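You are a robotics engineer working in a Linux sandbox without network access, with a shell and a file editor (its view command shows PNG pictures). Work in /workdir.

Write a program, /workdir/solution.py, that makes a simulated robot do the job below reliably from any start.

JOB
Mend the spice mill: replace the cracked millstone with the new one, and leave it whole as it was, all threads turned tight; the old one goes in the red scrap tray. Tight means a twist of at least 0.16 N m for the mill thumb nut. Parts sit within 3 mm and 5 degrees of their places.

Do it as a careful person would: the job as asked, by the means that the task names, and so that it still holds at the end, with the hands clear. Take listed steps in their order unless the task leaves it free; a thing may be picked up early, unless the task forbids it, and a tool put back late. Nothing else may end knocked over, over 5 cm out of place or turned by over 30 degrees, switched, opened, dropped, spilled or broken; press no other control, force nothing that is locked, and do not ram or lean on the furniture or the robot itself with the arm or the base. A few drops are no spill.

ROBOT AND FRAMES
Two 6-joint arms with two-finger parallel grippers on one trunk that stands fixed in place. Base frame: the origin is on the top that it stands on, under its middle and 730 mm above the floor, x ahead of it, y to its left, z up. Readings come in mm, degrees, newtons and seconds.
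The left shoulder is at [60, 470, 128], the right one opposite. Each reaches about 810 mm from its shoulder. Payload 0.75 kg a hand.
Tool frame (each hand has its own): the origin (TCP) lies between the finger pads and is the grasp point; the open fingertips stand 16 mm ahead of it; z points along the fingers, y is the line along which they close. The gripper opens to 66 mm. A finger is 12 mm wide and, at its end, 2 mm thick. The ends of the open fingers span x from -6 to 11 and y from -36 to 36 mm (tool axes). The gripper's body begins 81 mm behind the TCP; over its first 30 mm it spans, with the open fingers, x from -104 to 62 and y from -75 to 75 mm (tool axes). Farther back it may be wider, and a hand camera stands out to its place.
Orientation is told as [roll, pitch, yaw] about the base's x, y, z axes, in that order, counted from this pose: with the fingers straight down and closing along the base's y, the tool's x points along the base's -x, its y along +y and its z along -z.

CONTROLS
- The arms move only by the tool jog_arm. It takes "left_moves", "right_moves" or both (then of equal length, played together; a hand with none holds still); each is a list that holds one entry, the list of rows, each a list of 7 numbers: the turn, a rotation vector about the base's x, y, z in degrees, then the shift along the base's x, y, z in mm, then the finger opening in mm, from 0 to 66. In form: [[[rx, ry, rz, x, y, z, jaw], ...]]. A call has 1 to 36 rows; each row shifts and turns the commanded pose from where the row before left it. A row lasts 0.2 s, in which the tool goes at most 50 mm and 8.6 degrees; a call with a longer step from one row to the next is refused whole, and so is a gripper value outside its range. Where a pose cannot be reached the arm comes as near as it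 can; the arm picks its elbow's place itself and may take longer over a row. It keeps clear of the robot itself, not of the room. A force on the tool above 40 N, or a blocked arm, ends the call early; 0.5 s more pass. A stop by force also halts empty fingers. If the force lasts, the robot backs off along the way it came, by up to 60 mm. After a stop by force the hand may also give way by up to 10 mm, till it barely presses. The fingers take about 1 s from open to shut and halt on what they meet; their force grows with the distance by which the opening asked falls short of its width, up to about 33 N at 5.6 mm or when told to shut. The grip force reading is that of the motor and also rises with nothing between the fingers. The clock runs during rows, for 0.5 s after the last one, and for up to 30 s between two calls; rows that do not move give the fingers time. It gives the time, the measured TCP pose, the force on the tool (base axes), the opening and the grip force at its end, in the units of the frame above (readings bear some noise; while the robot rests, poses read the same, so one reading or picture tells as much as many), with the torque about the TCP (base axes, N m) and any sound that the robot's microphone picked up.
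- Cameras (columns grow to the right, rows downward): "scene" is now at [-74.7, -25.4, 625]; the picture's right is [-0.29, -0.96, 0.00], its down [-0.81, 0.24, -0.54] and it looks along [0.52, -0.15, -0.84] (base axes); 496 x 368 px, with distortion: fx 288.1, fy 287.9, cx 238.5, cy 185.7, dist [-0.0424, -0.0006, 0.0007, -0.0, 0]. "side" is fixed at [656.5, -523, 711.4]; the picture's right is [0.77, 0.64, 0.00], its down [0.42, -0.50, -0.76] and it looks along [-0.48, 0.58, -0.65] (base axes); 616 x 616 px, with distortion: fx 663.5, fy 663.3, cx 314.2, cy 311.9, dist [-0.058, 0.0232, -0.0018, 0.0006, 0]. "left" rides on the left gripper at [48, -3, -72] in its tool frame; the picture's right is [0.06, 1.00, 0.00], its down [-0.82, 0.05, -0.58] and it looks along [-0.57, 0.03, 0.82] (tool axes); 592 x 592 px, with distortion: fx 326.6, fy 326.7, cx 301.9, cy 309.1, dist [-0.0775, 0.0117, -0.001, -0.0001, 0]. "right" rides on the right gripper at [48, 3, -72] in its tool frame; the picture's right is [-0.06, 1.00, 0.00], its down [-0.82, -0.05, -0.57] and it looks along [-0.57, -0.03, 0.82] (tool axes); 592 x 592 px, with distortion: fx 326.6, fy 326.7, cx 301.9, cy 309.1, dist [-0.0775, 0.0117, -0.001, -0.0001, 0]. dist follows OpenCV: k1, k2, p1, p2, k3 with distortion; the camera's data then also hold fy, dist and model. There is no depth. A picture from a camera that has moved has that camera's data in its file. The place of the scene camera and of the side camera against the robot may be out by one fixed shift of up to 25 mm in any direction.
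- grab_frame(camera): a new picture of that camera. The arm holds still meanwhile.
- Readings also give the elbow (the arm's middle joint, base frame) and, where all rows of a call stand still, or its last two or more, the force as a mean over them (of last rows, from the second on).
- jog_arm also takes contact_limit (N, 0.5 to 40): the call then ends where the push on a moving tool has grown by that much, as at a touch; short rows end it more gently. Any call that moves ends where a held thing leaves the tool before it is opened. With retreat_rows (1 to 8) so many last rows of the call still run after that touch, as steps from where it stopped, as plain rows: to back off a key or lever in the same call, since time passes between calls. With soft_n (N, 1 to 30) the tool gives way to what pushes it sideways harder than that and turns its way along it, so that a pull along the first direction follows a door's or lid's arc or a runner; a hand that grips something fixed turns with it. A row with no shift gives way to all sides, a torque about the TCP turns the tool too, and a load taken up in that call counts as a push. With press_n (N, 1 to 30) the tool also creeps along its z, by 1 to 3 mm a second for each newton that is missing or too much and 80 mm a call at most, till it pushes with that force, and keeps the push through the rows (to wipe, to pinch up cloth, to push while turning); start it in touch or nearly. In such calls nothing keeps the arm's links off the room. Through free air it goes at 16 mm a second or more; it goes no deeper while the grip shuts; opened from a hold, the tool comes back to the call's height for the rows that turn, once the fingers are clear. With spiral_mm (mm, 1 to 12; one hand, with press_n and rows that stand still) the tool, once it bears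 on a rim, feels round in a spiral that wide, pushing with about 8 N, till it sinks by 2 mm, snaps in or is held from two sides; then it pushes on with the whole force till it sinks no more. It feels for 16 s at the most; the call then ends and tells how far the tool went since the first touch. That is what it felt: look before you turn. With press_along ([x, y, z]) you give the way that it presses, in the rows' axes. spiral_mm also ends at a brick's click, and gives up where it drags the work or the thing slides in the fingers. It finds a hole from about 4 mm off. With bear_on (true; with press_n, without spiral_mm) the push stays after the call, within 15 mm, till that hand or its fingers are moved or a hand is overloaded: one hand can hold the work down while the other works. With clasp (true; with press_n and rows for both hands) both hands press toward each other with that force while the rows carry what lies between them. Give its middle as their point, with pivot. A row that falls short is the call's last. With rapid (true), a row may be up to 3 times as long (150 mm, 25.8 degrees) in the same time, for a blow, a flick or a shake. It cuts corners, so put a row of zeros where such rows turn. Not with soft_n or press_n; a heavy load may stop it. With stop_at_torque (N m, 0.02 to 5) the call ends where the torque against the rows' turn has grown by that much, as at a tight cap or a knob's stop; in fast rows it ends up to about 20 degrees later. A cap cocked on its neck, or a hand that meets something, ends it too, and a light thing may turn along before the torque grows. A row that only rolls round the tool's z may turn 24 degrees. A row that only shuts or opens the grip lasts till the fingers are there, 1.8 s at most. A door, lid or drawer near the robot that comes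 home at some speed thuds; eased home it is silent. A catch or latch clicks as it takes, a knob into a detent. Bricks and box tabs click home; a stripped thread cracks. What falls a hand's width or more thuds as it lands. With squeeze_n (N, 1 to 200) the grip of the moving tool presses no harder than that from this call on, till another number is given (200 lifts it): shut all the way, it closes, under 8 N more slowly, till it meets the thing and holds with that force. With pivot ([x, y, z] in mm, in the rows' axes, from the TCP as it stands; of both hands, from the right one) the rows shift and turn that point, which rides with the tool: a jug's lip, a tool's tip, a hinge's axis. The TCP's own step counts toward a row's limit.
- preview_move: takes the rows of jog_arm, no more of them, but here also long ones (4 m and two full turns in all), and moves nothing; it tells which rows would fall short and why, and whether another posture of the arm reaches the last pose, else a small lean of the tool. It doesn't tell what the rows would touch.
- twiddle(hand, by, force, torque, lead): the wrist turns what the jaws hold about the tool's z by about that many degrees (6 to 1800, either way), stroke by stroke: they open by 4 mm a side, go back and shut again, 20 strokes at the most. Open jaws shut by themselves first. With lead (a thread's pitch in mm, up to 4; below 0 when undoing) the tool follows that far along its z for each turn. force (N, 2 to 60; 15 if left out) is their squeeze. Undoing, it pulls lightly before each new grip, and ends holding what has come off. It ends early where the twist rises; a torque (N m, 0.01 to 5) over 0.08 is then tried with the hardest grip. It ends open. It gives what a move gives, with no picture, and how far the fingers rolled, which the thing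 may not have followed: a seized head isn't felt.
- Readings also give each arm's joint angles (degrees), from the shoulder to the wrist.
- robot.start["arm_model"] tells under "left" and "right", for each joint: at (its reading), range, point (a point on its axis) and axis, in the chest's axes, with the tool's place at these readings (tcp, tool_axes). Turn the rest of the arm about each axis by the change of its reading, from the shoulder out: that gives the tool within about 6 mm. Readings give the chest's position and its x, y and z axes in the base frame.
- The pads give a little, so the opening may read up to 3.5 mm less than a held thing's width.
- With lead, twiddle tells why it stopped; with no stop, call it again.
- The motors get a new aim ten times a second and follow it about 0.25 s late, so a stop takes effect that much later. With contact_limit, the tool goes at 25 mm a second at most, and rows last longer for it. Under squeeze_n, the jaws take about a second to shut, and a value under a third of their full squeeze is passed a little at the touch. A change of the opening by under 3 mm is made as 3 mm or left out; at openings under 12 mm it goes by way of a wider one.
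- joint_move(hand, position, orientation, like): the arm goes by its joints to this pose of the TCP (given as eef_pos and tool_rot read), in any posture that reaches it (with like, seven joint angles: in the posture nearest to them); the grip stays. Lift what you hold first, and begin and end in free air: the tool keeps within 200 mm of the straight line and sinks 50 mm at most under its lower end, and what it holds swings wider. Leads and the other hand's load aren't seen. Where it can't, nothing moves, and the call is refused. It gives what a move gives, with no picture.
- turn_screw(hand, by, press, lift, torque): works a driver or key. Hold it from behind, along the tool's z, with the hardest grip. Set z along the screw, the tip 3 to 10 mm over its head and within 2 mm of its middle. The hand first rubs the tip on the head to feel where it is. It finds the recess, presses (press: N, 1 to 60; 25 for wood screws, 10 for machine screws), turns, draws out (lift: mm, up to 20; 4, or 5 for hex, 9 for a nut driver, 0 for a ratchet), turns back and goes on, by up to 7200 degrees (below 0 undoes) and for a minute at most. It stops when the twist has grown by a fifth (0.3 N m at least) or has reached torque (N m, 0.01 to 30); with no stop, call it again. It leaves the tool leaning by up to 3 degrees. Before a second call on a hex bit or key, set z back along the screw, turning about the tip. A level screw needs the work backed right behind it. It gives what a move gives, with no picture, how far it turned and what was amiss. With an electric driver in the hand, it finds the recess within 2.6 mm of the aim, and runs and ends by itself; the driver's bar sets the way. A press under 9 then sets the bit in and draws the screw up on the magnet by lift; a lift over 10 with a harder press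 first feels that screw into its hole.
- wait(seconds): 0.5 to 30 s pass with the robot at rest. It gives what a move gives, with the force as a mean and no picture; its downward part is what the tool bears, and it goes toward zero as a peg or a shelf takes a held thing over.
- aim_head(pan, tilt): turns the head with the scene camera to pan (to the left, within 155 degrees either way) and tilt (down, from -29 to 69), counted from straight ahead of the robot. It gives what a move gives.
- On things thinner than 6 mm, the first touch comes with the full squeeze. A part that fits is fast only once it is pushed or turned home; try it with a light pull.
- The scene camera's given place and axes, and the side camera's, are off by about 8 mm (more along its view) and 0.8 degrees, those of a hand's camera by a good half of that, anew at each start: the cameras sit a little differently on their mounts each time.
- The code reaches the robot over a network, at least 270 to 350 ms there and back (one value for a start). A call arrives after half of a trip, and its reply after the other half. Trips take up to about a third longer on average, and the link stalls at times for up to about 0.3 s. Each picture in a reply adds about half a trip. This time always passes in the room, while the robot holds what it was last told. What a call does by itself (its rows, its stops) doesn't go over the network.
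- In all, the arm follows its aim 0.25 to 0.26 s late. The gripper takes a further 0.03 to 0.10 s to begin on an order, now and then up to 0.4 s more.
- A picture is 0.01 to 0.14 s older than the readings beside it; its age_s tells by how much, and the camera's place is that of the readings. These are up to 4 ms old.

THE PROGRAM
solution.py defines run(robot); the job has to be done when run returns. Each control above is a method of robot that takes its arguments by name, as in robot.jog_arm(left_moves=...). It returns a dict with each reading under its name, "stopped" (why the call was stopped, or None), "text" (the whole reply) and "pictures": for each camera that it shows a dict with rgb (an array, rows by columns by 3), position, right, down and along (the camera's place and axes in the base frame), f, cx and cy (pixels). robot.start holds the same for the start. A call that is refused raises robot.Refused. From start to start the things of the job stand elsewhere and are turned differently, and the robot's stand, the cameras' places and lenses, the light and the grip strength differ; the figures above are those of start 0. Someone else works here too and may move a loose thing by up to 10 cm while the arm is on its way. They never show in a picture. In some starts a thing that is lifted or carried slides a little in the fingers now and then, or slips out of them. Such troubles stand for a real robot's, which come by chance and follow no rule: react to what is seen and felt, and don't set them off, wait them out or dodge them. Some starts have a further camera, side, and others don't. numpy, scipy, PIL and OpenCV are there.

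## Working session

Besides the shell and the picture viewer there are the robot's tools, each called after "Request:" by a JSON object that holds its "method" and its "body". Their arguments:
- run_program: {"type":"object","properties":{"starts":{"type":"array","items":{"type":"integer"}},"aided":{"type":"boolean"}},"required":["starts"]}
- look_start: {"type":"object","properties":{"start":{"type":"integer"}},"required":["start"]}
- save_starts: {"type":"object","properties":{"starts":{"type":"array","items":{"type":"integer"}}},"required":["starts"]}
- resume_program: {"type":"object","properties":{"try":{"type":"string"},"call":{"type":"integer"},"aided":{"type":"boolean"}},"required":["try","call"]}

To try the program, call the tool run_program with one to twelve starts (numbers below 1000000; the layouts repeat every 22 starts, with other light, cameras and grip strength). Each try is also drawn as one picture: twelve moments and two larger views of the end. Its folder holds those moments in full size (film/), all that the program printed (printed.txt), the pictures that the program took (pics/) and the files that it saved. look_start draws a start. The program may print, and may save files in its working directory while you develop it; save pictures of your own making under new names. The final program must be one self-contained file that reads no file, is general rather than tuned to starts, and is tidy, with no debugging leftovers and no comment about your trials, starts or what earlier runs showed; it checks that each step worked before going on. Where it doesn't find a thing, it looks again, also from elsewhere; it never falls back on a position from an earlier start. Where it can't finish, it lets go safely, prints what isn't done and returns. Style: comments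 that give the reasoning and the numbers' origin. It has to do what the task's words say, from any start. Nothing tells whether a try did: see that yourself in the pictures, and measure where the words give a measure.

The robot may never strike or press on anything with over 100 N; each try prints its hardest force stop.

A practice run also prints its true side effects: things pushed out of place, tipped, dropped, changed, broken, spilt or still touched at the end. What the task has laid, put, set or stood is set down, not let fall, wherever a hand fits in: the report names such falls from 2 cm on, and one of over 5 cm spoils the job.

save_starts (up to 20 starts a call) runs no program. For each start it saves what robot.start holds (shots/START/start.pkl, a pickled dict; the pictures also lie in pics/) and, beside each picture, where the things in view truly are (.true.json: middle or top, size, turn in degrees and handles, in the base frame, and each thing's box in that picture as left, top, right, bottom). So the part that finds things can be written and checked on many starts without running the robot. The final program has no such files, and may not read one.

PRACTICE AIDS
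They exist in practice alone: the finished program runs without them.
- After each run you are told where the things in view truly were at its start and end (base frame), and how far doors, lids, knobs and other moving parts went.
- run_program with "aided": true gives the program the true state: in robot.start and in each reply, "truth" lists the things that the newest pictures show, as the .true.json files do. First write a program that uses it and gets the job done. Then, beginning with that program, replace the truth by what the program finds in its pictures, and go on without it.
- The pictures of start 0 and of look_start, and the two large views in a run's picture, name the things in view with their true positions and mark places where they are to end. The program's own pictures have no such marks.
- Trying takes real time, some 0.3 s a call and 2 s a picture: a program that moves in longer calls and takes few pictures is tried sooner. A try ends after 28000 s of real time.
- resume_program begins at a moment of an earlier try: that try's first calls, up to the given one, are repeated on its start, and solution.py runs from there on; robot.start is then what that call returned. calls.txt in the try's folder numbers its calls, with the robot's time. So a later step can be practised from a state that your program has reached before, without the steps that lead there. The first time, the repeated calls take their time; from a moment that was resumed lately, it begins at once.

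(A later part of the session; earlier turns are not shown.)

```bash
cd /workdir && cat src/b_shape.py src/d_view.py src/f_scene.py tmp/harness.py tmp/mk.py
```

```text
# --------------------------------------------------------------------------
# Shapes: where a part is solid, and which edges it shows to a camera.
# --------------------------------------------------------------------------

SKIN = 0.35   # solids are shrunk by this much so that they don't hide their own edges


def line(start, end, spacing=2.5):
    """Points and tangents along a straight edge."""
    start, end = np.array(start, float), np.array(end, float)
    count = max(3, int(length(end - start) / spacing))
    share = (np.arange(count) + 0.5) / count
    return (start + share[:, None] * (end - start),
            np.tile((end - start) / length(end - start), (count, 1)))


def ring(radius, z, centre=(0, 0)):
    count = int(14 + 1.3 * radius)
    angle = np.arange(count) * 2 * np.pi / count
    cos, sin = np.cos(angle), np.sin(angle)
    return (np.column_stack([centre[0] + radius * cos, centre[1] + radius * sin, np.full(count, z)]),
            np.column_stack([-sin, cos, 0 * angle]))


class Lathe:
    """A turned body.  Its profile is a loop of (radius, z, marks): 'r' marks a
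    corner that shows as a ring, 'w' an outer wall from there to the next corner."""

    def __init__(self, profile, centre=(0.0, 0.0)):
        self.profile, self.centre = profile, np.array(centre, float)
        corners = np.array([corner[:2] for corner in profile], float)
        self.low = corners[:, 1].min() - 1
        cells = (corners - [0, self.low]) * 8
        grid = np.zeros((int(cells[:, 1].max()) + 9, int(cells[:, 0].max()) + 9), np.uint8)
        cv2.fillPoly(grid, [np.round(cells).astype(np.int32)], 1)
        self.grid = cv2.distanceTransform(grid, cv2.DIST_L2, 3) > 8 * SKIN + 1

    def solid(self, points):
        radius = np.hypot(points[..., 0] - self.centre[0], points[..., 1] - self.centre[1])
        column = np.minimum(radius * 8, self.grid.shape[1] - 1).astype(int)
        row = np.clip((points[..., 2] - self.low) * 8, 0, self.grid.shape[0] - 1).astype(int)
        return self.grid[row, column]

    def edges(self, eye):
        found = []
        away = eye[:2] - self.centre
        for (r0, z0, marks), (r1, z1, _) in zip(self.profile, self.profile[1:] + self.profile[:1]):
            if 'r' in marks:
                found.append(ring(r0, z0, self.centre))
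            if 'w' in marks:
                # A cone's outline is where the line of sight grazes it.
                cosine = (r0 + (r1 - r0) * (eye[2] - z0) / (z1 - z0)) / max(length(away), 1e-6)
                for sign in (1, -1) if abs(cosine) < 1 else ():
                    out = heading(bearing(away) + sign * np.degrees(np.arccos(cosine)))[:2]
                    found.append(line([*(self.centre + r0 * out), z0], [*(self.centre + r1 * out), z1]))
        return found


class Prism:
    """An upright prism on a convex outline (corners counter-clockwise).  Corners
    that are rounded on the real part are left out of the edges by 'trim'."""

    def __init__(self, corners, z0, z1, levels, trim=0.0, spacing=2.5):
        self.corners, self.z0, self.z1 = np.array(corners, float), z0, z1
        ends = np.roll(self.corners, -1, 0)
        along = (ends - self.corners) / length(ends - self.corners)[:, None]
        self.normals = along[:, ::-1] * [1, -1]
        self.offsets = (self.normals * self.corners).sum(1)
        self.lines = [line([*a, z], [*b, z], spacing) for z in levels
                      for a, b in zip(self.corners + trim * along, ends - trim * along)]
        if not trim:
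            self.lines += [line([*corner, z0], [*corner, z1], spacing) for corner in self.corners]

    def solid(self, points):
        within = (points[..., 2] > self.z0 + SKIN) & (points[..., 2] < self.z1 - SKIN)
        within[within] = (points[within][:, :2] @ self.normals.T < self.offsets - SKIN).all(-1)
        return within

    def edges(self, eye):
        return self.lines


class Marks:
    """Edges with no body of their own: a hole's mouth, a printed spot."""

    def __init__(self, lines):
        self.lines = lines

    def solid(self, points):
        return np.zeros(points.shape[:-1], bool)

    def edges(self, eye):
        return self.lines


def polygon(sides, across_flats):
    """Corners of a regular polygon that has a flat facing along x."""
    radius = across_flats / 2 / np.cos(np.pi / sides)
    return radius * np.array([heading((k + 0.5) * 360 / sides)[:2] for k in range(sides)])


class Shape:
    """Bodies that move as one, each with its pose in the shape's frame."""

    def __init__(self, bodies, height):
        self.bodies = [body if isinstance(body, tuple) else (body, np.eye(4)) for body in bodies]
        self.height = height

    def solid(self, points):
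        return np.any([body.solid(carry(inverse(at), points)) for body, at in self.bodies], 0)

    def edges(self, eye):
        return [(carry(at, points), tangents @ at[:3, :3].T) for body, at in self.bodies
                for points, tangents in body.edges(carry(inverse(at), eye))]


class Fingers:
    """Both fingers in the tool frame.  The corners were triangulated from hand
    camera pictures at several openings: the tip, 16 mm ahead of the TCP, spans
    x = -1.5 to 8.4; the inner face recedes by 1 in 10 and the back by 4.4 in 10."""

    height = 0.0

    def __init__(self, opening):
        self.half = opening / 2

    def solid(self, points):
        x, y, back = points[..., 0], abs(points[..., 1]) - self.half, 16 - points[..., 2]
        bulge = np.clip(back - 38, 0, 12) * 1.2
        return ((back > -0.7) & (back < 75) & (y > 0.1 * back - 0.7) & (y < 2.2 + 0.46 * back + bulge)
                & (x > -2.3 - 0.37 * back) & (x < 9.2 + 0.2 * back + bulge))

    def edges(self, eye):
        edges = [line([7.0, 0, 16], [0.0, 0, 16], 1.0),
                 line([-2.25, 0.11, 13.9], [-25.8, 6.7, -50], 3.0),
                 line([8.7, 2.08, 14.3], [16.45, 19.5, -25], 2.0)]
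        return [((points + [0, self.half, 0]) * [1, sign, 1], tangents * [1, sign, 1])
                for sign in (1, -1) for points, tangents in edges]


# --------------------------------------------------------------------------
# Pictures, and fitting a shape's edges to them.
# --------------------------------------------------------------------------

class Fit:
    """A pose found in a picture.  'support' is the share of the edge points that
    should be in sight and do lie on an edge, 'spread' the covariance of the pose."""

    def __init__(self, at, support=0.0, count=0, score=0.0, spread=None):
        self.at, self.support, self.count, self.score, self.spread = at, support, count, score, spread


class View:
    """One picture with its camera.  'at' is the camera's pose (x right, y down,
    z ahead) and 'blinds' lists the (shape, pose) pairs that may hide things."""

    def __init__(self, picture):
        self.rgb = np.ascontiguousarray(picture['rgb'][..., :3])
        self.size = np.array(self.rgb.shape[1::-1])
        self.focal = np.array([picture['f'], picture.get('fy', picture['f'])], float)
        self.middle = np.array([picture['cx'], picture['cy']], float)
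        self.lens = np.array(picture.get('dist', np.zeros(5)), float)
        self.at = pose(picture['position'],
                       squared(np.column_stack([picture[axis] for axis in ('right', 'down', 'along')])))
        self.blinds = []
        # The square root gives edges in the shade a weight like that of lit ones.
        self.tone = cv2.GaussianBlur(16 * np.sqrt(self.rgb.astype(np.float32) + 4), (0, 0), 0.7)
        self.ridges = {}

    def project(self, points):
        local = (np.asarray(points, float) - self.at[:3, 3]) @ self.at[:3, :3]
        depth = np.maximum(local[..., 2], 1.0)
        x, y = local[..., 0] / depth, local[..., 1] / depth
        r2 = np.minimum(x * x + y * y, 3.0)
        k1, k2, p1, p2, k3 = self.lens
        gain = 1 + r2 * (k1 + r2 * (k2 + r2 * k3))
        return np.stack([x * gain + 2 * p1 * x * y + p2 * (r2 + 2 * x * x),
                         y * gain + 2 * p2 * x * y + p1 * (r2 + 2 * y * y)], -1) * self.focal + self.middle

    def on_level(self, pixels, z):
        """Where the rays through these pixels meet the height z."""
        matrix = np.array([[self.focal[0], 0, self.middle[0]], [0, self.focal[1], self.middle[1]], [0, 0, 1]])
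        flat = cv2.undistortPoints(np.asarray(pixels, float).reshape(-1, 1, 2), matrix, self.lens)[:, 0]
        rays = np.column_stack([flat, np.ones(len(flat))]) @ self.at[:3, :3].T
        return self.at[:3, 3] + rays * ((z - self.at[2, 3]) / np.minimum(rays[:, 2], -1e-3))[:, None]

    def holds(self, pixels, margin=0):
        return ((pixels >= margin) & (pixels <= self.size - 1 - margin)).all(-1)

    def in_sight(self, points, blinds):
        """Which points lie in the picture with no solid between them and the lens."""
        seen = self.holds(self.project(points), 5)
        towards = self.at[:3, 3] - points
        far = length(towards)
        # Fine steps near the point, where its own part hides it; coarser ones beyond.
        steps = np.cumsum(np.linspace(0.6, 3.4, 130))
        for shape, at in blinds:
            ids = np.flatnonzero(seen)
            share = np.minimum(steps / far[ids, None], 0.9)
            path = points[ids, None] + share[..., None] * towards[ids, None]
            seen[ids] = ~shape.solid(carry(inverse(at), path)).any(1)
        return seen

    def outline(self, shape, at, blinds=()):
        """The shape's edge points in sight, in its own frame, with their tangents."""
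        edges = shape.edges(carry(inverse(at), self.at[:3, 3]))
        points, tangents = (np.vstack(part) for part in zip(*edges))
        own = [] if isinstance(shape, Fingers) else [(shape, at)]
        seen = self.in_sight(carry(at, points), own + list(blinds) + self.blinds)
        return points[seen], tangents[seen]

    def across(self, points, tangents, at):
        """Pixels of edge points, and unit normals of the edges there."""
        pixels = self.project(carry(at, points))
        along = self.project(carry(at, points + 0.1 * tangents)) - pixels
        return pixels, along[:, ::-1] * [1, -1] / (length(along)[:, None] + 1e-9)

    def steps_across(self, pixels, normals, reach):
        """Offsets and weights of the four clearest colour steps along each normal."""
        offsets = np.arange(-reach - 1, reach + 1.01, 0.5)
        probes = pixels[:, None] + offsets[:, None] * normals[:, None]
        along = (normals[:, ::-1] * [1, -1])[:, None]
        profile = sum(cv2.remap(self.tone, (probes + k * along).astype(np.float32), None, cv2.INTER_LINEAR,
                                borderMode=cv2.BORDER_REPLICATE) for k in (-1.5, -0.5, 0.5, 1.5)) / 4
        slope = length(profile[:, 2:] - profile[:, :-2])
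        before, here, after = slope[:, :-2], slope[:, 1:-1], slope[:, 2:]
        peaks = np.where((here >= after) & (here > before), here, 0)
        exact = offsets[2:-2] + 0.25 * (before - after) / np.minimum(before - 2 * here + after, -1e-6)
        best = np.argsort(-peaks, 1)[:, :4]
        strength = np.take_along_axis(peaks, best, 1)
        # Grain stays under a slope of about 2.5 a pixel; from 14 on a step is beyond doubt.
        weight = np.sqrt(np.clip((strength - 2.5) / 11.5, 0, 1))
        return np.where(strength > 0, np.take_along_axis(exact, best, 1), 0), weight

    def ridge_maps(self, slack):
        """Edge strength for eight directions, each edge widened by 'slack' pixels."""
        if slack not in self.ridges:
            soft = cv2.GaussianBlur(self.tone, (0, 0), 1.0)
            dx, dy = cv2.Sobel(soft, -1, 1, 0) / 8, cv2.Sobel(soft, -1, 0, 1) / 8
            slopes = np.array([length(dx * np.float32(c) + dy * np.float32(s))
                               for c, s, _ in (heading(22.5 * k) for k in range(8))])
            clear = np.sqrt(np.clip((slopes - 1.5) / 9, 0, 1)) * (slopes / (slopes.max(0) + 1e-6)) ** 8
            disc = cv2.getStructuringElement(cv2.MORPH_ELLIPSE, (2 * slack + 1,) * 2)
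            self.ridges[slack] = np.array([cv2.blur(cv2.dilate(layer, disc), (slack + 1 | 1,) * 2)
                                           for layer in clear])
        return self.ridges[slack]

    def sweep(self, shape, guess, shifts, blinds=(), slack=2, keep=4):
        """Coarse search: the best few distinct poses among the guess's shifts."""
        points, tangents = self.outline(shape, guess, blinds)
        if len(points) < 10:
            return [(0.0, guess)]
        points, tangents = (part[::len(points) // 250 + 1] for part in (points, tangents))
        normals = self.across(points, tangents, guess)[1]
        layer = np.round(np.degrees(np.arctan2(normals[:, 1], normals[:, 0])) / 22.5).astype(int) % 8
        pixels = np.round(self.project(carry(guess, points) + shifts[:, None])).astype(int)
        inside = self.holds(pixels)
        pixels = np.clip(pixels, 0, self.size - 1)
        scores = (self.ridge_maps(slack)[layer, pixels[..., 1], pixels[..., 0]] * inside).mean(1)
        found = []
        for _ in range(keep):
            best = scores.argmax()
            if scores[best] <= 0:
                break
            found.append((scores[best], pose(shifts[best]) @ guess))
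            scores[abs(pixels[:, ::10] - pixels[best, ::10]).max(-1).mean(1) < 2 * slack + 1] = 0
        return found or [(0.0, guess)]

    def refine(self, shape, start, prior, doubt, blinds=(), reaches=(7, 4, 2.5)):
        """Pull the shape's edges onto the picture's.  'doubt' gives the standard
        deviations of the prior pose: three shifts, three turns about its middle."""
        at, stiffness = start, np.diag(1 / np.asarray(doubt, float) ** 2)
        middle = shape.height / 2 * UP
        for stage, reach in enumerate(reaches):
            if stage != 1:
                points, tangents = self.outline(shape, at, blinds)
            if len(points) < 10:
                return Fit(start)
            anchors, normals = self.across(points, tangents, at)
            offsets, weights = self.steps_across(anchors, normals, reach)
            rows = np.arange(len(points))
            for width in reach * np.array([0.6, 0.45, 0.33, 0.27]):
                world, pivot = carry(at, points), carry(at, middle)
                pixels = self.project(world)
                gaps = offsets - ((pixels - anchors) * normals).sum(1)[:, None]
                belief = weights * np.exp(-0.5 * (gaps / width) ** 2)
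                choice = belief.argmax(1)
                gap, belief = gaps[rows, choice], belief[rows, choice]
                moves = [np.broadcast_to(axis, world.shape) for axis in np.eye(3)]
                moves += [np.cross(np.radians(axis), world - pivot) for axis in np.eye(3)]
                slopes = np.column_stack([((self.project(world + 0.05 * move) - pixels) * normals).sum(1) / 0.05
                                          for move in moves])
                # Neighbouring points share their errors, so each counts as if good to 1.5 px.
                weighted = slopes.T * belief / 1.5 ** 2
                strayed = np.r_[pivot - carry(prior, middle), turn_vector(at @ inverse(prior))]
                firmness = weighted @ slopes + stiffness
                at = nudged(at, np.linalg.solve(firmness, weighted @ gap - stiffness @ strayed), pivot)
        support = np.mean((abs(gap) < 1.0) & (belief > 0.15))
        penalty = 0.5 * strayed @ stiffness @ strayed
        return Fit(at, support, len(points), (belief.sum() - penalty) / (len(points) + 10), np.linalg.inv(firmness))

    def find(self, shape, prior, doubt, within=0.0, yaws=(0,), blinds=(), tries=3):
        """Search up to 'within' mm sideways and over some yaws, then refine."""
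        starts = [(1.0, prior)]
        if within:
            # Steps of about three pixels, coarser (with wider edges) for a wide search.
            pixel = length(carry(prior, shape.height / 2 * UP) - self.at[:3, 3]) / self.focal[0]
            slack = int(np.clip(within / pixel / 25, 2, 5))
            ticks = np.arange(0, within + 1e-6, 1.4 * slack * pixel)
            ticks = np.r_[-ticks[:0:-1], ticks]
            shifts = np.array([(x, y, 0) for x in ticks for y in ticks])
            starts = [start for yaw in yaws for start in
                      self.sweep(shape, prior @ upright((0, 0, 0), yaw), shifts, blinds, slack, tries)]
            starts = sorted(starts, key=lambda start: -start[0])[:tries]
        return max((self.refine(shape, start, prior, doubt, blinds) for _, start in starts),
                   key=lambda fit: fit.score)

    def settle(self, shape, fit, prior, doubt, pivot, blinds=()):
        """Rings look much alike when a part is tilted and shifted together, so a fit
        can stick there.  Jog it about a point of the part for as long as that helps."""
        for size in (1.0, 1.0, 0.5, 0.5):
            point, before = carry(fit.at, pivot), fit
            sight = (point - self.at[:3, 3]) / length(point - self.at[:3, 3])
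            jogs = np.array([[*(4 * sight), 0, 0, 0], [0, 0, 0, *(5 * self.at[:3, 0])],
                             [0, 0, 0, *(5 * np.cross(self.at[:3, 0], UP))]])
            fit = max([fit] + [self.refine(shape, nudged(fit.at, size * jog, point), prior, doubt, blinds, (10, 5, 2.5))
                               for jog in (*jogs, *-jogs)], key=lambda other: other.score)
            if fit.score < before.score + 0.01 and fit.support > 0.6:
                break
        return fit


# --------------------------------------------------------------------------
# The table as a whole: colours laid out on a ground plan.
# --------------------------------------------------------------------------

CELL = 5.0
GROUND = np.stack(np.meshgrid(np.arange(-450, 850, CELL), np.arange(-850, 850, CELL), [0.0], indexing='ij'), -1)[:, :, 0]


def cell_of(place):
    """Index into a ground plan."""
    index = np.round((np.asarray(place)[..., :2] - GROUND[0, 0, :2]) / CELL).astype(int)
    return tuple(np.moveaxis(np.clip(index, 0, np.array(GROUND.shape[:2]) - 1), -1, 0))


def disc(radius):
    return cv2.getStructuringElement(cv2.MORPH_ELLIPSE, (2 * int(radius / CELL) + 1,) * 2)


def room_round(blocked):
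    """For each cell, the distance to the nearest blocked one."""
    return CELL * cv2.distanceTransform((~blocked).astype(np.uint8), cv2.DIST_L2, 5)


class Plan:
    """What one picture shows of the table."""

    def __init__(self, view):
        self.view = view
        # Colours are logarithms of red and blue over green, counted from those of
        # the green table top; so light and colour cast drop out.
        light = np.log(cv2.GaussianBlur(view.rgb.astype(np.float32), (0, 0), 1) + 6)
        tints = np.dstack([light[..., 0] - light[..., 1], light[..., 2] - light[..., 1], light[..., 1]])
        lit = tints[::3, ::3][light[::3, ::3, 1] > np.log(45)]
        green = -lit[:, 0] - 0.25 * np.maximum(lit[:, 1], -0.4)
        table = np.median(lit[green >= np.percentile(green, 80)], 0)
        table = np.median(lit[abs(lit - table)[:, :2].max(1) < 0.1], 0)
        red, blue, bright = np.moveaxis(tints - table, -1, 0)
        # Measured from the table's: stone and paper +0.17 in both; brass +0.4 and
        # under -0.3; the tray over +0.9 in red.  The table strays by 0.08 and 0.11.
        self.masks = {'table': (red > -0.15) & (red < 0.085) & (blue > -0.3) & (blue < 0.09) & (bright > -1.1),
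                      'white': (red > 0.05) & (red < 0.3) & (blue > 0.07) & (blue < 0.4) & (bright > 0),
                      'brass': (red > 0.2) & (red < 0.7) & (blue < -0.2) & (bright > -0.9),
                      'red': (red > 0.6) & (blue > -0.5) & (bright > -1.6),
                      'blue': (red < -0.3) & (blue > 0.4)}
        self.bare = cv2.morphologyEx(self.layer('table', 0), cv2.MORPH_OPEN, disc(10)) > 0.5
        cells = np.argwhere(cv2.morphologyEx(self.bare.astype(np.uint8), cv2.MORPH_OPEN, disc(25)))
        self.top = np.zeros(self.bare.shape, np.uint8)
        if len(cells):
            cv2.fillConvexPoly(self.top, cv2.convexHull(cells[:, ::-1].astype(np.int32)), 1)

    def layer(self, colour, z):
        """Which cells show this colour, for things at the height z."""
        points = GROUND + z * UP
        local = (points - self.view.at[:3, 3]) @ self.view.at[:3, :3]
        seen = cv2.remap(self.masks[colour].astype(np.float32), self.view.project(points).astype(np.float32),
                         None, cv2.INTER_NEAREST, borderValue=0)
        return seen * (local[..., 2] > 0.6 * length(local[..., :2]))

    def patches(self, colour, z, radius, keep=4):
        """Middles of patches of this colour and size on the table, the clearest first."""
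        inner, outer = disc(radius), disc(1.7 * radius)
        layer = self.layer(colour, z)
        inside, whole = (cv2.filter2D(layer, -1, kernel.astype(np.float32)) for kernel in (inner, outer))
        clear = inside / inner.sum() - 2 * (whole - inside) / (outer.sum() - inner.sum())
        clear *= cv2.dilate(self.top, disc(30))
        found = []
        while len(found) < keep and clear.max() > 0.15:
            found.append(GROUND[np.unravel_index(clear.argmax(), clear.shape)])
            clear[length(GROUND - found[-1]) < 1.5 * radius] = 0
        return found

    def find(self, shape, colour, z, radius, yaws, least=0.55):
        """The best fit of a shape among the patches of its colour, or None."""
        fits = [self.view.find(shape, upright(place), (25, 25, 15, 1.5, 1.5, 180), 40, yaws, tries=5)
                for place in self.patches(colour, z, radius)]
        return max((fit for fit in fits if fit.support > least), key=lambda fit: fit.score, default=None)

    def leaflet(self):
        """The cells taken up or hidden by the tall paper leaflet: white, and twice a stone's size."""
        white = cv2.morphologyEx(self.layer('white', 0), cv2.MORPH_CLOSE, disc(20))
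        labels = cv2.connectedComponents(cv2.morphologyEx(white, cv2.MORPH_OPEN, disc(15)).astype(np.uint8))[1]
        on_table = np.bincount(labels[self.top > 0], minlength=labels.max() + 1) * CELL ** 2
        return (on_table[labels] > 11000) & (labels > 0)


# ---- dev harness ----
import pickle, time, traceback, zlib
np.set_printoptions(suppress=True,precision=1,linewidth=250)
class Log:
    def __init__(s,robot):
        s.r=robot; s.start=robot.start; s.last=robot.start; s.log=[('start',{},robot.start)]; s.Refused=robot.Refused; s.out=open('out.txt','w'); s.n=0; s.truth={t['name']:t for t in robot.start.get('truth',[])}
    def __getattr__(s,n):
        f=getattr(s.r,n)
        def g(**k):
            o=f(**k); s.n+=1
            s.log.append((n,k,{**o,'pictures':{c:{**p,'rgb':cv2.imencode('.png',p['rgb'])[1]} for c,p in o.get('pictures',{}).items()}}))
            if 'left_eef_pos' in o: s.last=o
            if 'truth' in o: s.truth.update({t['name']:t for t in o['truth']})
            if o.get('stopped'): dbg('STOPPED',o['stopped'])
            if 'sound' in o and o['sound']: dbg('SOUND',o['sound'])
            return o
        return g
    def save(s): pickle.dump(s.log,open('log.pkl','wb')); s.out.flush()
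LOG=None
def dbg(*a):
    print(f'[{LOG.n} {LOG.last["clock"]:.0f}s]',*[round(float(x),2) if isinstance(x,(float,np.floating)) else x for x in a],file=LOG.out,flush=True)
def fz(h): return np.array(h.reply[h.side+'_wrist_force']).round().astype(int)
def tru(name):
    t=LOG.truth.get(name)
    return '' if not t else 'T'+str([*[int(x) for x in t.get('centre',t.get('top'))],int(t['yaw']),t.get('tilt')]).replace(' ','')
def run(robot):
    global LOG
    LOG=Log(robot)
    try: main(LOG)
    except Exception: print(traceback.format_exc()[-1200:]); dbg(traceback.format_exc()[-1200:])
    finally: LOG.save()
def main(r): Job(r).run()
import sys,glob
src=''.join(open(f).read() for f in sorted(glob.glob('/workdir/src/[a-y]_*.py')))
open('/workdir/solution.py','w').write(src+open('/workdir/tmp/harness.py').read()+''.join(open(f).read() for f in sys.argv[1:]))
compile(open('/workdir/solution.py').read(),'s','exec')
```

```bash
cd /workdir && python3 tmp/mk.py
```

```text
(no output)
```

Request:
{"method": "run_program", "body": {"starts": [0,1,2,9,3,5,6,8], "aided": true}}

```text
start 0: the program ran to its end; ended at 710 s after 430 calls; force stops 0; side effects: ml worn is still touched; picture: runs/019_start0/film.png
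truly, at the start (base frame, mm): spice mill base middle [176.0, -84.0, 82.0], turned 109.0 degrees; new millstone middle [124.0, -318.0, 31.0], turned -166.0 degrees; drive sleeve middle [176.0, -83.0, 118.0], turned 109.0 degrees; mill hood middle [176.0, -84.0, 68.0], turned 109.0 degrees; mill hopper middle [176.0, -84.0, 110.0], turned 109.0 degrees; mill crank middle [165.0, -52.0, 157.0], turned 109.0 degrees; mill thumb nut middle [176.0, -84.0, 161.0], turned 109.0 degrees; cracked millstone middle [176.0, -84.0, 73.0], turned 109.0 degrees; scrap top [186.0, 186.0, 4.0], turned 89.0 degrees; millstone board middle [90.0, -279.0, 5.0], turned 76.0 degrees
truly, at the end (base frame, mm): spice mill base middle [176.0, -84.0, 82.0], turned 109.0 degrees; new millstone middle [124.0, -318.0, 31.0], turned -166.0 degrees; drive sleeve middle [267.0, -204.0, 33.0], turned 92.0 degrees; mill hood middle [-135.0, -292.0, 34.0], turned 172.0 degrees; mill hopper middle [-72.0, -192.0, 18.0], turned 150.0 degrees; mill crank middle [244.0, -288.0, 19.0], turned 42.0 degrees; mill thumb nut middle [3.0, -140.0, 8.0], turned 144.0 degrees; cracked millstone middle [385.0, 464.0, 306.0], turned -172.0 degrees; scrap top [186.0, 186.0, 4.0], turned 89.0 degrees
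Trouble: the tray is not under the hand
Trouble: the tray is not under the hand
Trouble: the tray is not under the hand
Trouble: the tray is not under the hand
Trouble: the tray is not under the hand
Trouble: the tray is not under the hand
Traceback (most recent call last):
  File "solution.py", line 1721, in run
    try: main(LOG)
         ~~~~^^^^^
  File "solution.py", line 1724, in main
    def main(r): Job(r).run()
                 ~~~~~~~~~~^^
  File "solution.py", line 1685, in run
    self.persist(self.scrap, self.old_stone)
    ~~~~~~~~~~~~^^^^^^^^^^^^^^^^^^^^^^^^^^^^
  File "solution.py", line 1676, in persist
    raise last
  File "solution.py", line 1671, in persist
    return step(*arguments)
  File "solution.py", line 1410, in scrap
    raise Trouble('the tray is not under the hand')
<run_path>.Trouble: the tray is not under the hand

start 1: the program ran to its end; ended at 735 s after 433 calls; force stops 0; side effects: ml worn is still touched; picture: runs/019_start1/film.png
truly, at the start (base frame, mm): spice mill base middle [148.0, 65.0, 82.0], turned -112.0 degrees; new millstone middle [178.0, 303.0, 31.0], turned -110.0 degrees; drive sleeve middle [148.0, 65.0, 118.0], turned -112.0 degrees; mill hood middle [148.0, 65.0, 68.0], turned -112.0 degrees; mill hopper middle [148.0, 65.0, 110.0], turned -112.0 degrees; mill crank middle [135.0, 34.0, 157.0], turned -112.0 degrees; mill thumb nut middle [148.0, 65.0, 161.0], turned -112.0 degrees; cracked millstone middle [148.0, 65.0, 73.0], turned -112.0 degrees; scrap top [40.0, -182.0, 4.0], turned -57.0 degrees; leaflet middle [435.0, 3.0, 133.0], turned -101.0 degrees; red scrap tray middle [40.0, -182.0, 15.0], turned -57.0 degrees; millstone board middle [109.0, 279.0, 5.0],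 turned -114.0 degrees
truly, at the end (base frame, mm): spice mill base middle [148.0, 65.0, 82.0], turned -112.0 degrees; new millstone middle [178.0, 303.0, 31.0], turned -110.0 degrees; drive sleeve middle [405.0, 514.0, 33.0], turned -29.0 degrees; mill hood middle [316.0, 360.0, 34.0], turned -56.0 degrees; mill hopper middle [248.0, 210.0, 18.0], turned -88.0 degrees; mill crank middle [-49.0, 206.0, 19.0], turned -112.0 degrees; mill thumb nut middle [16.0, 138.0, 8.0], turned -115.0 degrees; cracked millstone middle [377.0, -465.0, 302.0], turned 165.0 degrees; scrap top [40.0, -182.0, 4.0], turned -57.0 degrees; millstone board middle [109.0, 279.0, 5.0], turned -114.0 degrees
Trouble: the tray is not under the hand
Trouble: the tray is not under the hand
Trouble: the tray is not under the hand
Trouble: the tray is not under the hand
Trouble: the tray is not under the hand
Trouble: the tray is not under the hand
Traceback (most recent call last):
  File "solution.py", line 1721, in run
    try: main(LOG)
         ~~~~^^^^^
  File "solution.py", line 1724, in main
    def main(r): Job(r).run()
                 ~~~~~~~~~~^^
  File "solution.py", line 1685, in run
    self.persist(self.scrap, self.old_stone)
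    ~~~~~~~~~~~~^^^^^^^^^^^^^^^^^^^^^^^^^^^^
  File "solution.py", line 1676, in persist
    raise last
  File "solution.py", line 1671, in persist
    return step(*arguments)
  File "solution.py", line 1410, in scrap
    raise Trouble('the tray is not under the hand')
<run_path>.Trouble: the tray is not under the hand

start 2: the program ran to its end; ended at 451 s after 245 calls; force stops 0; side effects: ml hood is still touched; picture: runs/019_start2/film.png
truly, at the start (base frame, mm): spice mill base middle [151.0, 31.0, 82.0], turned 96.0 degrees; new millstone middle [29.0, -231.0, 27.0], turned 168.0 degrees; drive sleeve middle [151.0, 32.0, 118.0], turned 96.0 degrees; mill hood middle [151.0, 31.0, 68.0], turned 96.0 degrees; mill hopper middle [151.0, 31.0, 110.0], turned 96.0 degrees; mill crank middle [147.0, 65.0, 157.0], turned 97.0 degrees; mill thumb nut middle [151.0, 31.0, 161.0], turned 96.0 degrees; cracked millstone middle [151.0, 31.0, 73.0], turned 96.0 degrees; scrap top [176.0, 236.0, 4.0], turned 121.0 degrees; red scrap tray middle [176.0, 236.0, 15.0], turned 121.0 degrees; millstone board middle [129.0, -238.0, 5.0], turned 57.0 degrees
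truly, at the end (base frame, mm): spice mill base middle [151.0, 31.0, 82.0], turned 96.0 degrees; new millstone middle [29.0, -231.0, 27.0], turned 168.0 degrees; drive sleeve middle [151.0, 31.0, 118.0], turned 103.0 degrees; mill hood middle [-179.0, 443.0, 109.0], turned 11.0 degrees; mill hopper middle [-66.0, 295.0, 18.0], turned 48.0 degrees; mill crank middle [20.0, 229.0, 19.0], turned -73.0 degrees; mill thumb nut middle [39.0, 147.0, 8.0], turned 76.0 degrees; cracked millstone middle [151.0, 31.0, 73.0], turned 98.0 degrees; scrap top [176.0, 236.0, 4.0], turned 121.0 degrees; red scrap tray middle [176.0, 236.0, 15.0], turned 121.0 degrees
^^^^
  File "solution.py", line 1671, in persist
    return step(*arguments)
  File "solution.py", line 1390, in set_aside
    self.bring(raised(self.held_as(place), 16))
    ~~~~~~~~~~^^^^^^^^^^^^^^^^^^^^^^^^^^^^^^^^^
  File "solution.py", line 1302, in bring
    self.approach(at @ inverse(self.hand.grip), self.hand.grip[:3, 3])
    ~~~~~~~~~~~~~^^^^^^^^^^^^^^^^^^^^^^^^^^^^^^^^^^^^^^^^^^^^^^^^^^^^^
  File "solution.py", line 1067, in approach
    hand.go(hand.aside(raised(goal, 16), 4), pace=12)
    ~~~~~~~^^^^^^^^^^^^^^^^^^^^^^^^^^^^^^^^^^^^^^^^^^
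  File "solution.py", line 706, in go
    self.play(aims, **options)
    ~~~~~~~~~^^^^^^^^^^^^^^^^^
  File "solution.py", line 682, in play
    self.note(self.robot.jog_arm(**{self.side + '_moves': [rows[first:first + 36]]}, **options))
              ~~~~~~~~~~~~~~~~~~^^^^^^^^^^^^^^^^^^^^^^^^^^^^^^^^^^^^^^^^^^^^^^^^^^^^^^^^^^^^^^^
  File "solution.py", line 1702, in g
    o=f(**k); s.n+=1
           ~~~~~~~~~~~~^^
Refused: row 1 steps farther than a row can; nothing moved

start 9: the program ran to its end; ended at 710 s after 405 calls; force stops 0; side effects: none; picture: runs/019_start9/film.png
truly, at the start (base frame, mm): spice mill base middle [153.0, -42.0, 82.0], turned -83.0 degrees; new millstone middle [207.0, 309.0, 29.0], turned 144.0 degrees; drive sleeve middle [153.0, -42.0, 118.0], turned -83.0 degrees; mill hood middle [153.0, -42.0, 68.0], turned -83.0 degrees; mill hopper middle [153.0, -42.0, 110.0], turned -83.0 degrees; mill crank middle [157.0, -75.0, 157.0], turned -83.0 degrees; mill thumb nut middle [153.0, -42.0, 161.0], turned -83.0 degrees; cracked millstone middle [153.0, -42.0, 73.0], turned -83.0 degrees; scrap top [53.0, -223.0, 4.0], turned -93.0 degrees; red scrap tray middle [53.0, -223.0, 15.0], turned -93.0 degrees; millstone board middle [127.0, 260.0, 5.0], turned -105.0 degrees
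truly, at the end (base frame, mm): spice mill base middle [153.0, -42.0, 82.0], turned -83.0 degrees; new millstone middle [207.0, 309.0, 29.0], turned 144.0 degrees; drive sleeve middle [333.0, -322.0, 33.0], turned -134.0 degrees; mill hood middle [403.0, -521.0, 34.0], turned -175.0 degrees; mill hopper middle [299.0, -420.0, 18.0], turned -150.0 degrees; mill crank middle [215.0, -229.0, 19.0], turned 54.0 degrees; mill thumb nut middle [240.0, -336.0, 8.0], turned -100.0 degrees; cracked millstone middle [3.0, -224.0, 26.0], turned -123.0 degrees; scrap top [40.0, -226.0, 4.0], turned -95.0 degrees; red scrap tray middle [40.0, -226.0, 15.0], turned -95.0 degrees; millstone board middle [127.0, 260.0, 5.0], turned -105.0 degrees
Trouble: the tray is not under the hand
Trouble: the tray is not under the hand
Trouble: the tray is not under the hand
Trouble: the tray is not under the hand
Trouble: the tray is not under the hand
Trouble: stopped in row 18 (right hand): the held thing left the tool; the commanded pose is now the measured one
n.py", line 1685, in run
    self.persist(self.scrap, self.old_stone)
    ~~~~~~~~~~~~^^^^^^^^^^^^^^^^^^^^^^^^^^^^
  File "solution.py", line 1676, in persist
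    raise last
  File "solution.py", line 1671, in persist
    return step(*arguments)
  File "solution.py", line 1405, in scrap
    self.bring(raised(self.held_as(aim[:3, 3]), 55))
    ~~~~~~~~~~^^^^^^^^^^^^^^^^^^^^^^^^^^^^^^^^^^^^^^
  File "solution.py", line 1302, in bring
    self.approach(at @ inverse(self.hand.grip), self.hand.grip[:3, 3])
    ~~~~~~~~~~~~~^^^^^^^^^^^^^^^^^^^^^^^^^^^^^^^^^^^^^^^^^^^^^^^^^^^^^
  File "solution.py", line 1066, in approach
    self.travel(hand.aside(raised(goal, 48), 14))
    ~~~~~~~~~~~^^^^^^^^^^^^^^^^^^^^^^^^^^^^^^^^^^
  File "solution.py", line 1058, in travel
    hand.go(raised(goal, max(0, level - self.underside(goal))))
    ~~~~~~~^^^^^^^^^^^^^^^^^^^^^^^^^^^^^^^^^^^^^^^^^^^^^^^^^^^^
  File "solution.py", line 706, in go
    self.play(aims, **options)
    ~~~~~~~~~^^^^^^^^^^^^^^^^^
  File "solution.py", line 685, in play
    raise Trouble(self.reply['stopped'])
<run_path>.Trouble: stopped in row 18 (right hand): the held thing left the tool; the commanded pose is now the measured one

start 3: the program ran to its end; ended at 733 s after 430 calls; force stops 0; side effects: ml worn is still touched; picture: runs/019_start3/film.png
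truly, at the start (base frame, mm): spice mill base middle [170.0, -5.0, 82.0], turned 70.0 degrees; new millstone middle [101.0, -271.0, 26.0], turned 33.0 degrees; drive sleeve middle [170.0, -5.0, 118.0], turned 70.0 degrees; mill hood middle [170.0, -5.0, 68.0], turned 70.0 degrees; mill hopper middle [170.0, -5.0, 110.0], turned 70.0 degrees; mill crank middle [181.0, 26.0, 157.0], turned 70.0 degrees; mill thumb nut middle [170.0, -5.0, 161.0], turned 70.0 degrees; cracked millstone middle [170.0, -5.0, 73.0], turned 70.0 degrees; scrap top [131.0, 218.0, 4.0], turned 119.0 degrees; red scrap tray middle [131.0, 218.0, 15.0], turned 119.0 degrees; millstone board middle [105.0, -170.0, 5.0], turned 90.0 degrees
truly, at the end (base frame, mm): spice mill base middle [174.0, -1.0, 82.0], turned 74.0 degrees; new millstone middle [101.0, -271.0, 26.0], turned 33.0 degrees; drive sleeve middle [268.0, 259.0, 33.0], turned 106.0 degrees; mill hood middle [246.0, 347.0, 34.0], turned 115.0 degrees; mill hopper middle [257.0, 124.0, 18.0], turned 89.0 degrees; mill crank middle [-41.0, 277.0, 19.0], turned -118.0 degrees; mill thumb nut middle [-7.0, 149.0, 8.0], turned 36.0 degrees; cracked millstone middle [383.0, 481.0, 301.0], turned 150.0 degrees; scrap top [131.0, 218.0, 4.0], turned 119.0 degrees
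Trouble: the tray is not under the hand
Trouble: the tray is not under the hand
Trouble: the tray is not under the hand
Trouble: the tray is not under the hand
Trouble: the tray is not under the hand
Trouble: the tray is not under the hand
Traceback (most recent call last):
  File "solution.py", line 1721, in run
    try: main(LOG)
         ~~~~^^^^^
  File "solution.py", line 1724, in main
    def main(r): Job(r).run()
                 ~~~~~~~~~~^^
  File "solution.py", line 1685, in run
    self.persist(self.scrap, self.old_stone)
    ~~~~~~~~~~~~^^^^^^^^^^^^^^^^^^^^^^^^^^^^
  File "solution.py", line 1676, in persist
    raise last
  File "solution.py", line 1671, in persist
    return step(*arguments)
  File "solution.py", line 1410, in scrap
    raise Trouble('the tray is not under the hand')
<run_path>.Trouble: the tray is not under the hand

start 5: the program ran to its end; ended at 821 s after 468 calls; force stops 0; side effects: ml worn is still touched; picture: runs/019_start5/film.png
truly, at the start (base frame, mm): spice mill base middle [176.0, -47.0, 82.0], turned 97.0 degrees; new millstone middle [197.0, -257.0, 31.0], turned 36.0 degrees; drive sleeve middle [176.0, -47.0, 118.0], turned 97.0 degrees; mill hood middle [176.0, -47.0, 68.0], turned 97.0 degrees; mill hopper middle [176.0, -47.0, 110.0], turned 97.0 degrees; mill crank middle [171.0, -14.0, 157.0], turned 98.0 degrees; mill thumb nut middle [176.0, -47.0, 161.0], turned 97.0 degrees; cracked millstone middle [176.0, -47.0, 73.0], turned 97.0 degrees; scrap top [152.0, 193.0, 4.0], turned 62.0 degrees; red scrap tray middle [152.0, 193.0, 15.0], turned 62.0 degrees; millstone board middle [153.0, -234.0, 5.0], turned 88.0 degrees
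truly, at the end (base frame, mm): spice mill base middle [176.0, -47.0, 82.0], turned 97.0 degrees; new millstone middle [197.0, -257.0, 31.0], turned 36.0 degrees; drive sleeve middle [-153.0, -306.0, 33.0], turned 161.0 degrees; mill hood middle [7.0, -251.0, 34.0], turned 125.0 degrees; mill hopper middle [-67.0, -140.0, 18.0], turned 133.0 degrees; mill crank middle [18.0, -140.0, 19.0], turned 96.0 degrees; mill thumb nut middle [-116.0, -217.0, 8.0], turned 167.0 degrees; cracked millstone middle [398.0, 468.0, 309.0], turned 170.0 degrees; scrap top [152.0, 193.0, 4.0], turned 62.0 degrees
Trouble: something is in the way of the mill thumb nut
Trouble: stopped in row 4 (left hand): the held thing left the tool; the commanded pose is now the measured one
Trouble: the tray is not under the hand
Trouble: the tray is not under the hand
Trouble: the tray is not under the hand
Trouble: the tray is not under the hand
Trouble: the tray is not under the hand
Traceback (most recent call last):
  File "solution.py", line 1721, in run
    try: main(LOG)
         ~~~~^^^^^
  File "solution.py", line 1724, in main
    def main(r): Job(r).run()
                 ~~~~~~~~~~^^
  File "solution.py", line 1685, in run
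    self.persist(self.scrap, self.old_stone)
    ~~~~~~~~~~~~^^^^^^^^^^^^^^^^^^^^^^^^^^^^
  File "solution.py", line 1676, in persist
    raise last
  File "solution.py", line 1671, in persist
    return step(*arguments)
  File "solution.py", line 1410, in scrap
    raise Trouble('the tray is not under the hand')
<run_path>.Trouble: the tray is not under the hand

start 6: the program ran to its end; ended at 1451 s after 847 calls; force stops 0; side effects: none; picture: runs/019_start6/film.png
truly, at the start (base frame, mm): spice mill base middle [172.0, -20.0, 82.0], turned -121.0 degrees; new millstone middle [229.0, 189.0, 27.0], turned -12.0 degrees; drive sleeve middle [172.0, -21.0, 118.0], turned -121.0 degrees; mill hood middle [172.0, -20.0, 68.0], turned -121.0 degrees; mill hopper middle [172.0, -20.0, 110.0], turned -121.0 degrees; mill crank middle [155.0, -49.0, 157.0], turned -121.0 degrees; mill thumb nut middle [172.0, -20.0, 161.0], turned -121.0 degrees; cracked millstone middle [172.0, -20.0, 73.0], turned -121.0 degrees; scrap top [125.0, -231.0, 4.0], turned -105.0 degrees; red scrap tray middle [125.0, -231.0, 15.0], turned -105.0 degrees; leaflet middle [477.0, -9.0, 133.0], turned -98.0 degrees; millstone board middle [151.0, 228.0, 5.0], turned -105.0 degrees
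truly, at the end (base frame, mm): spice mill base middle [172.0, -20.0, 82.0], turned -121.0 degrees; new millstone middle [172.0, -20.0, 73.0], turned -59.0 degrees; drive sleeve middle [172.0, -20.0, 118.0], turned -120.0 degrees; mill hood middle [173.0, -21.0, 68.0], turned -120.0 degrees; mill hopper middle [172.0, -21.0, 110.0], turned -118.0 degrees; mill crank middle [156.0, -48.0, 157.0], turned -121.0 degrees; mill thumb nut middle [172.0, -20.0, 161.0], turned 61.0 degrees; cracked millstone middle [132.0, -233.0, 25.0], turned -123.0 degrees; scrap top [125.0, -231.0, 4.0], turned -105.0 degrees
Trouble: the tray is not under the hand
Trouble: the tray is not under the hand

start 8: the program ran to its end; ended at 1335 s after 815 calls; force stops 0; side effects: none; picture: runs/019_start8/film.png
truly, at the start (base frame, mm): spice mill base middle [131.0, -19.0, 82.0], turned -92.0 degrees; new millstone middle [111.0, 209.0, 31.0], turned 39.0 degrees; drive sleeve middle [131.0, -20.0, 118.0], turned -92.0 degrees; mill hood middle [131.0, -19.0, 68.0], turned -92.0 degrees; mill hopper middle [131.0, -19.0, 110.0], turned -92.0 degrees; mill crank middle [130.0, -53.0, 157.0], turned -91.0 degrees; mill thumb nut middle [131.0, -19.0, 161.0], turned -92.0 degrees; cracked millstone middle [131.0, -19.0, 73.0], turned -92.0 degrees; scrap top [161.0, -228.0, 4.0], turned -109.0 degrees; red scrap tray middle [161.0, -228.0, 15.0], turned -109.0 degrees
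truly, at the end (base frame, mm): spice mill base middle [131.0, -20.0, 82.0], turned -92.0 degrees; new millstone middle [131.0, -20.0, 73.0], turned 29.0 degrees; drive sleeve middle [131.0, -20.0, 118.0], turned -92.0 degrees; mill hood middle [131.0, -21.0, 68.0], turned -88.0 degrees; mill hopper middle [131.0, -20.0, 110.0], turned -91.0 degrees; mill crank middle [130.0, -52.0, 157.0], turned -93.0 degrees; mill thumb nut middle [131.0, -20.0, 161.0], turned 119.0 degrees; cracked millstone middle [159.0, -229.0, 25.0], turned -107.0 degrees; scrap top [161.0, -228.0, 4.0], turned -109.0 degrees
```

```bash
cd /workdir && cat tmp/v.sh; for r in 0 1 2 9 3 5 6 8; do echo "== $r"; grep -E " tray|USE|TROUBLE|scene|STOPPED|SOUND" runs/019_start$r/out.txt | cut -c1-170 | head -24; done
```

```text
# usage: v.sh run from to [drop-regex] [width]
awk -v a=$2 -v b=$3 '{n=substr($1,2)+0} n>=a && n<=b' runs/$1/out.txt | grep -Ev "fingers \[|${4:-XXXX}" | sed -E 's/^\[([0-9]+) [0-9]+s\]/\1/; s/\.0,/,/g; s/ +/ /g; s/\[ /[/g; s/ \]/]/g; s/(^|[ [-])0\.([0-9])/\1.\2/g; s/-0\.([] ])/0\1/g; s/([0-9])\.([] ])/\1\2/g; s/mill thumb nut/nut/; s/part (mill|drive|new|cracked) /part /; s/load (mill|drive|new|cracked) /load /' | cut -c1-${5:-150}
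== 0
[6 8s] scene [169.7 -78.2   1. ] 0.72 [173.1 186.6  11.4] 0.99 [ 116.8 -311.7   12.8] 0.78
[6 8s] USE right
[312 509s] USE left
[357 583s]  tray [185.  184.7  -1.3] [ 2.6  0.5 -1.3  0.2  0.1 -0.5] 1.0 29 T[186,186,15,89,0]
[360 591s] TROUBLE the tray is not under the hand
[371 606s]  tray [184.9 190.2  -1.8] [-1.8  1.  -1.8  0.4 -0.2 -0. ] 1.0 28 T[186,186,15,89,0]
[374 614s] TROUBLE the tray is not under the hand
[385 630s]  tray [185.  184.8  -1.4] [ 2.7  0.6 -1.4  0.2  0.1 -0.4] 1.0 28 T[186,186,15,89,0]
[388 638s] TROUBLE the tray is not under the hand
[399 654s]  tray [184.6 191.5  -1.6] [-1.4  3.2 -1.6  0.4  0.1  0.2] 1.0 28 T[186,186,15,89,0]
[402 662s] TROUBLE the tray is not under the hand
[413 678s]  tray [185.  191.3  -1.3] [ 2.7  7.3 -1.3  0.3  0.1 -0.4] 1.0 29 T[186,186,15,89,0]
[416 686s] TROUBLE the tray is not under the hand
[427 702s]  tray [185.1 191.9  -1.3] [ 3.   7.9 -1.3  0.1  0.1 -0.4] 1.0 29 T[186,186,15,89,0]
[430 710s] TROUBLE the tray is not under the hand
    raise Trouble('the tray is not under the hand')
<run_path>.Trouble: the tray is not under the hand
== 1
[7 13s] scene [164.1  75.1  -8.7] 0.79 [  59.4 -174.2  -16.1] 1.0 [190.9 311.5   4.3] 0.81
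[7 13s] USE left
[316 522s] USE right
[360 596s]  tray [  50.  -183.8   -1.5] [-3.7  2.2 -1.5 -1.1 -0.2 -0.4] 1.0 33 T[40,-182,15,-57,0]
[363 606s] TROUBLE the tray is not under the hand
[374 622s]  tray [  48.8 -184.2   -0.7] [-5.3  2.  -0.7 -0.8 -0.4 -0.3] 0.97 32 T[40,-182,15,-57,0]
[377 631s] TROUBLE the tray is not under the hand
[388 648s]  tray [  49.  -184.3   -0.4] [-5.7  2.2 -0.4 -0.9 -0.5 -0.2] 0.97 31 T[40,-182,15,-57,0]
[391 657s] TROUBLE the tray is not under the hand
[402 674s]  tray [  48.8 -184.5   -0.5] [-5.4  1.7 -0.5 -0.8 -0.5 -0.3] 0.97 31 T[40,-182,15,-57,0]
[405 683s] TROUBLE the tray is not under the hand
[416 699s]  tray [  49.9 -186.    -0.7] [-4.5  0.5 -0.7 -0.8 -0.5 -0.3] 0.97 31 T[40,-182,15,-57,0]
[419 708s] TROUBLE the tray is not under the hand
[430 725s]  tray [  51.  -185.4   -1.8] [-2.9  0.6 -1.8 -0.9 -0.1 -0.6] 0.97 31 T[40,-182,15,-57,0]
[433 734s] TROUBLE the tray is not under the hand
    raise Trouble('the tray is not under the hand')
<run_path>.Trouble: the tray is not under the hand
== 2
[8 10s] scene [166.2  20.  -20.8] 0.78 [192.6 226.  -29.4] 1.0 [  41.7 -235.6    3.3] 0.83
[8 10s] USE left
== 9
[6 7s] scene [157.8 -39.2 -11. ] 0.84 [  53.7 -212.4    1.3] 0.91 [216.9 319.2 -19. ] 0.81
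[6 7s] USE right
[340 586s]  tray [  40.5 -220.     0.4] [ 5.9 -9.   0.4  0.2  0.1  1.8] 1.0 34 T[53,-223,15,-93,0]
[343 596s] TROUBLE the tray is not under the hand
[354 613s]  tray [  42.4 -216.8    0.9] [ 7.4 -5.6  0.9  0.1 -0.2  1.4] 0.87 31 T[53,-223,15,-93,0]
[357 622s] TROUBLE the tray is not under the hand
[368 639s]  tray [  40.7 -219.2    0.3] [ 5.9 -8.1  0.3  0.2 -0.7  1.5] 1.0 28 T[53,-223,15,-93,0]
[371 648s] TROUBLE the tray is not under the hand
[382 665s]  tray [  42.2 -219.2    0.8] [ 7.  -7.8  0.8  0.  -0.8  1.4] 0.96 28 T[53,-223,15,-93,0]
[385 674s] TROUBLE the tray is not under the hand
[396 691s]  tray [  42.2 -218.6    0.7] [ 7.2 -7.4  0.7 -0.  -0.3  1.3] 0.87 31 T[53,-223,15,-93,0]
[399 700s] TROUBLE the tray is not under the hand
[405 710s] STOPPED stopped in row 18 (right hand): the held thing left the tool; the commanded pose is now the measured one
[405 710s] TROUBLE stopped in row 18 (right hand): the held thing left the tool; the commanded pose is now the measured one
== 3
[7 13s] scene [169.2  11.4  -5.6] 0.8 [132.4 238.9 -14. ] 1.0 [ 104.2 -258.5  -13.1] 0.88
[7 13s] USE left
[357 601s]  tray [127.4 213.    0.7] [ 4.1 -3.5  0.7 -0.4 -0.3 -1.3] 0.93 28 T[131,218,15,119,0]
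[360 609s] TROUBLE the tray is not under the hand
[371 625s]  tray [129.2 209.7  -0. ] [ 7.8 -2.6 -0.   1.   0.2 -1.3] 0.96 26 T[131,218,15,119,0]
[374 634s] TROUBLE the tray is not under the hand
[385 650s]  tray [127.9 212.4   0.1] [ 6.6  0.   0.1  0.9  0.5 -1.2] 1.0 25 T[131,218,15,119,0]
[388 658s] TROUBLE the tray is not under the hand
[399 674s]  tray [128.  212.2   0.2] [ 6.7 -0.1  0.2  0.6  0.3 -1.3] 1.0 26 T[131,218,15,119,0]
[402 682s] TROUBLE the tray is not under the hand
[413 699s]  tray [128.1 212.    0. ] [ 6.7 -0.3  0.   0.9  0.5 -1.3] 0.96 26 T[131,218,15,119,0]
[416 708s] TROUBLE the tray is not under the hand
[427 724s]  tray [127.  213.3   0.9] [ 5.6  0.9  0.9 -0.5 -0.2 -2. ] 1.0 25 T[131,218,15,119,0]
[430 732s] TROUBLE the tray is not under the hand
    raise Trouble('the tray is not under the hand')
<run_path>.Trouble: the tray is not under the hand
== 5
[7 14s] scene [172.5 -41.2  -7.1] 0.74 [148.8 198.3  -9.4] 0.99 [ 190.2 -249.5    4.2] 0.81
[7 14s] USE right
[99 237s] TROUBLE something is in the way of the mill thumb nut
[332 586s] USE left
[360 639s] STOPPED stopped in row 4 (left hand): the held thing left the tool; the commanded pose is now the measured one
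[360 639s] TROUBLE stopped in row 4 (left hand): the held thing left the tool; the commanded pose is now the measured one
[405 705s]  tray [142.3 195.5  -0.6] [ 0.   3.8 -0.6  0.1 -0.1  1.2] 1.0 34 T[152,193,15,62,0]
[408 713s] TROUBLE the tray is not under the hand
[420 732s]  tray [142.2 195.9  -0.6] [ 8.5 -3.3 -0.6  0.2 -0.1  1.5] 1.0 37 T[152,193,15,62,0]
[423 740s] TROUBLE the tray is not under the hand
[435 758s]  tray [142.4 195.6  -0.4] [ 9.3 -3.3 -0.4  0.2 -0.1  1.3] 1.0 36 T[152,193,15,62,0]
[438 767s] TROUBLE the tray is not under the hand
[450 785s]  tray [142.7 193.7  -1.6] [10.  -4.9 -1.6  0.6  0.2  1.1] 1.0 38 T[152,193,15,62,0]
[453 793s] TROUBLE the tray is not under the hand
[465 812s]  tray [143.9 195.   -2. ] [10.8 -3.7 -2.   0.4 -0.1  1.5] 1.0 38 T[152,193,15,62,0]
[468 820s] TROUBLE the tray is not under the hand
    raise Trouble('the tray is not under the hand')
<run_path>.Trouble: the tray is not under the hand
== 6
[6 9s] scene [166.  -20.2  -0.6] 0.77 [ 119.3 -228.2    2.3] 0.96 [223.8 191.7  -6.6] 0.85
[6 9s] USE right
[345 606s]  tray [ 129.5 -236.5    0.5] [-3.8 -2.8  0.5 -0.3 -0.9 -0.7] 0.97 35 T[125,-231,15,-105,0]
[348 614s] TROUBLE the tray is not under the hand
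[359 631s]  tray [ 130.2 -235.3    0.4] [-2.9 -2.1  0.4  0.   0.4 -0.7] 0.97 33 T[125,-231,15,-105,0]
[362 640s] TROUBLE the tray is not under the hand
[373 656s]  tray [ 130.1 -235.4    0.5] [-5.2  2.3  0.5  0.2  0.6 -1.5] 0.95 41 T[125,-231,15,-105,0]
[394 682s]  tray [ 129.5 -235.7    0.5] [-0.5 -0.2  0.5 -0.3 -0.3 -0. ] 1.0 44 T[125,-231,15,-105,0]
[396 691s] USE left
[477 822s] USE right
== 8
[6 7s] scene [145.3 -14.7 -15.2] 0.78 [ 175.9 -224.4  -19.2] 0.99 [123.2 210.8  -1.7] 0.77
[6 7s] USE right
[340 583s]  tray [ 157.6 -225.7    0. ] [ 0.5  1.4  0.   0.6  0.5 -0.3] 0.96 45 T[161,-228,15,-109,0]
[361 607s]  tray [ 158.9 -226.8   -0.1] [ 1.3 -1.  -0.1 -0.1 -0.5  0.3] 1.0 55 T[161,-228,15,-109,0]
[363 615s] USE left
[442 736s] USE right
```

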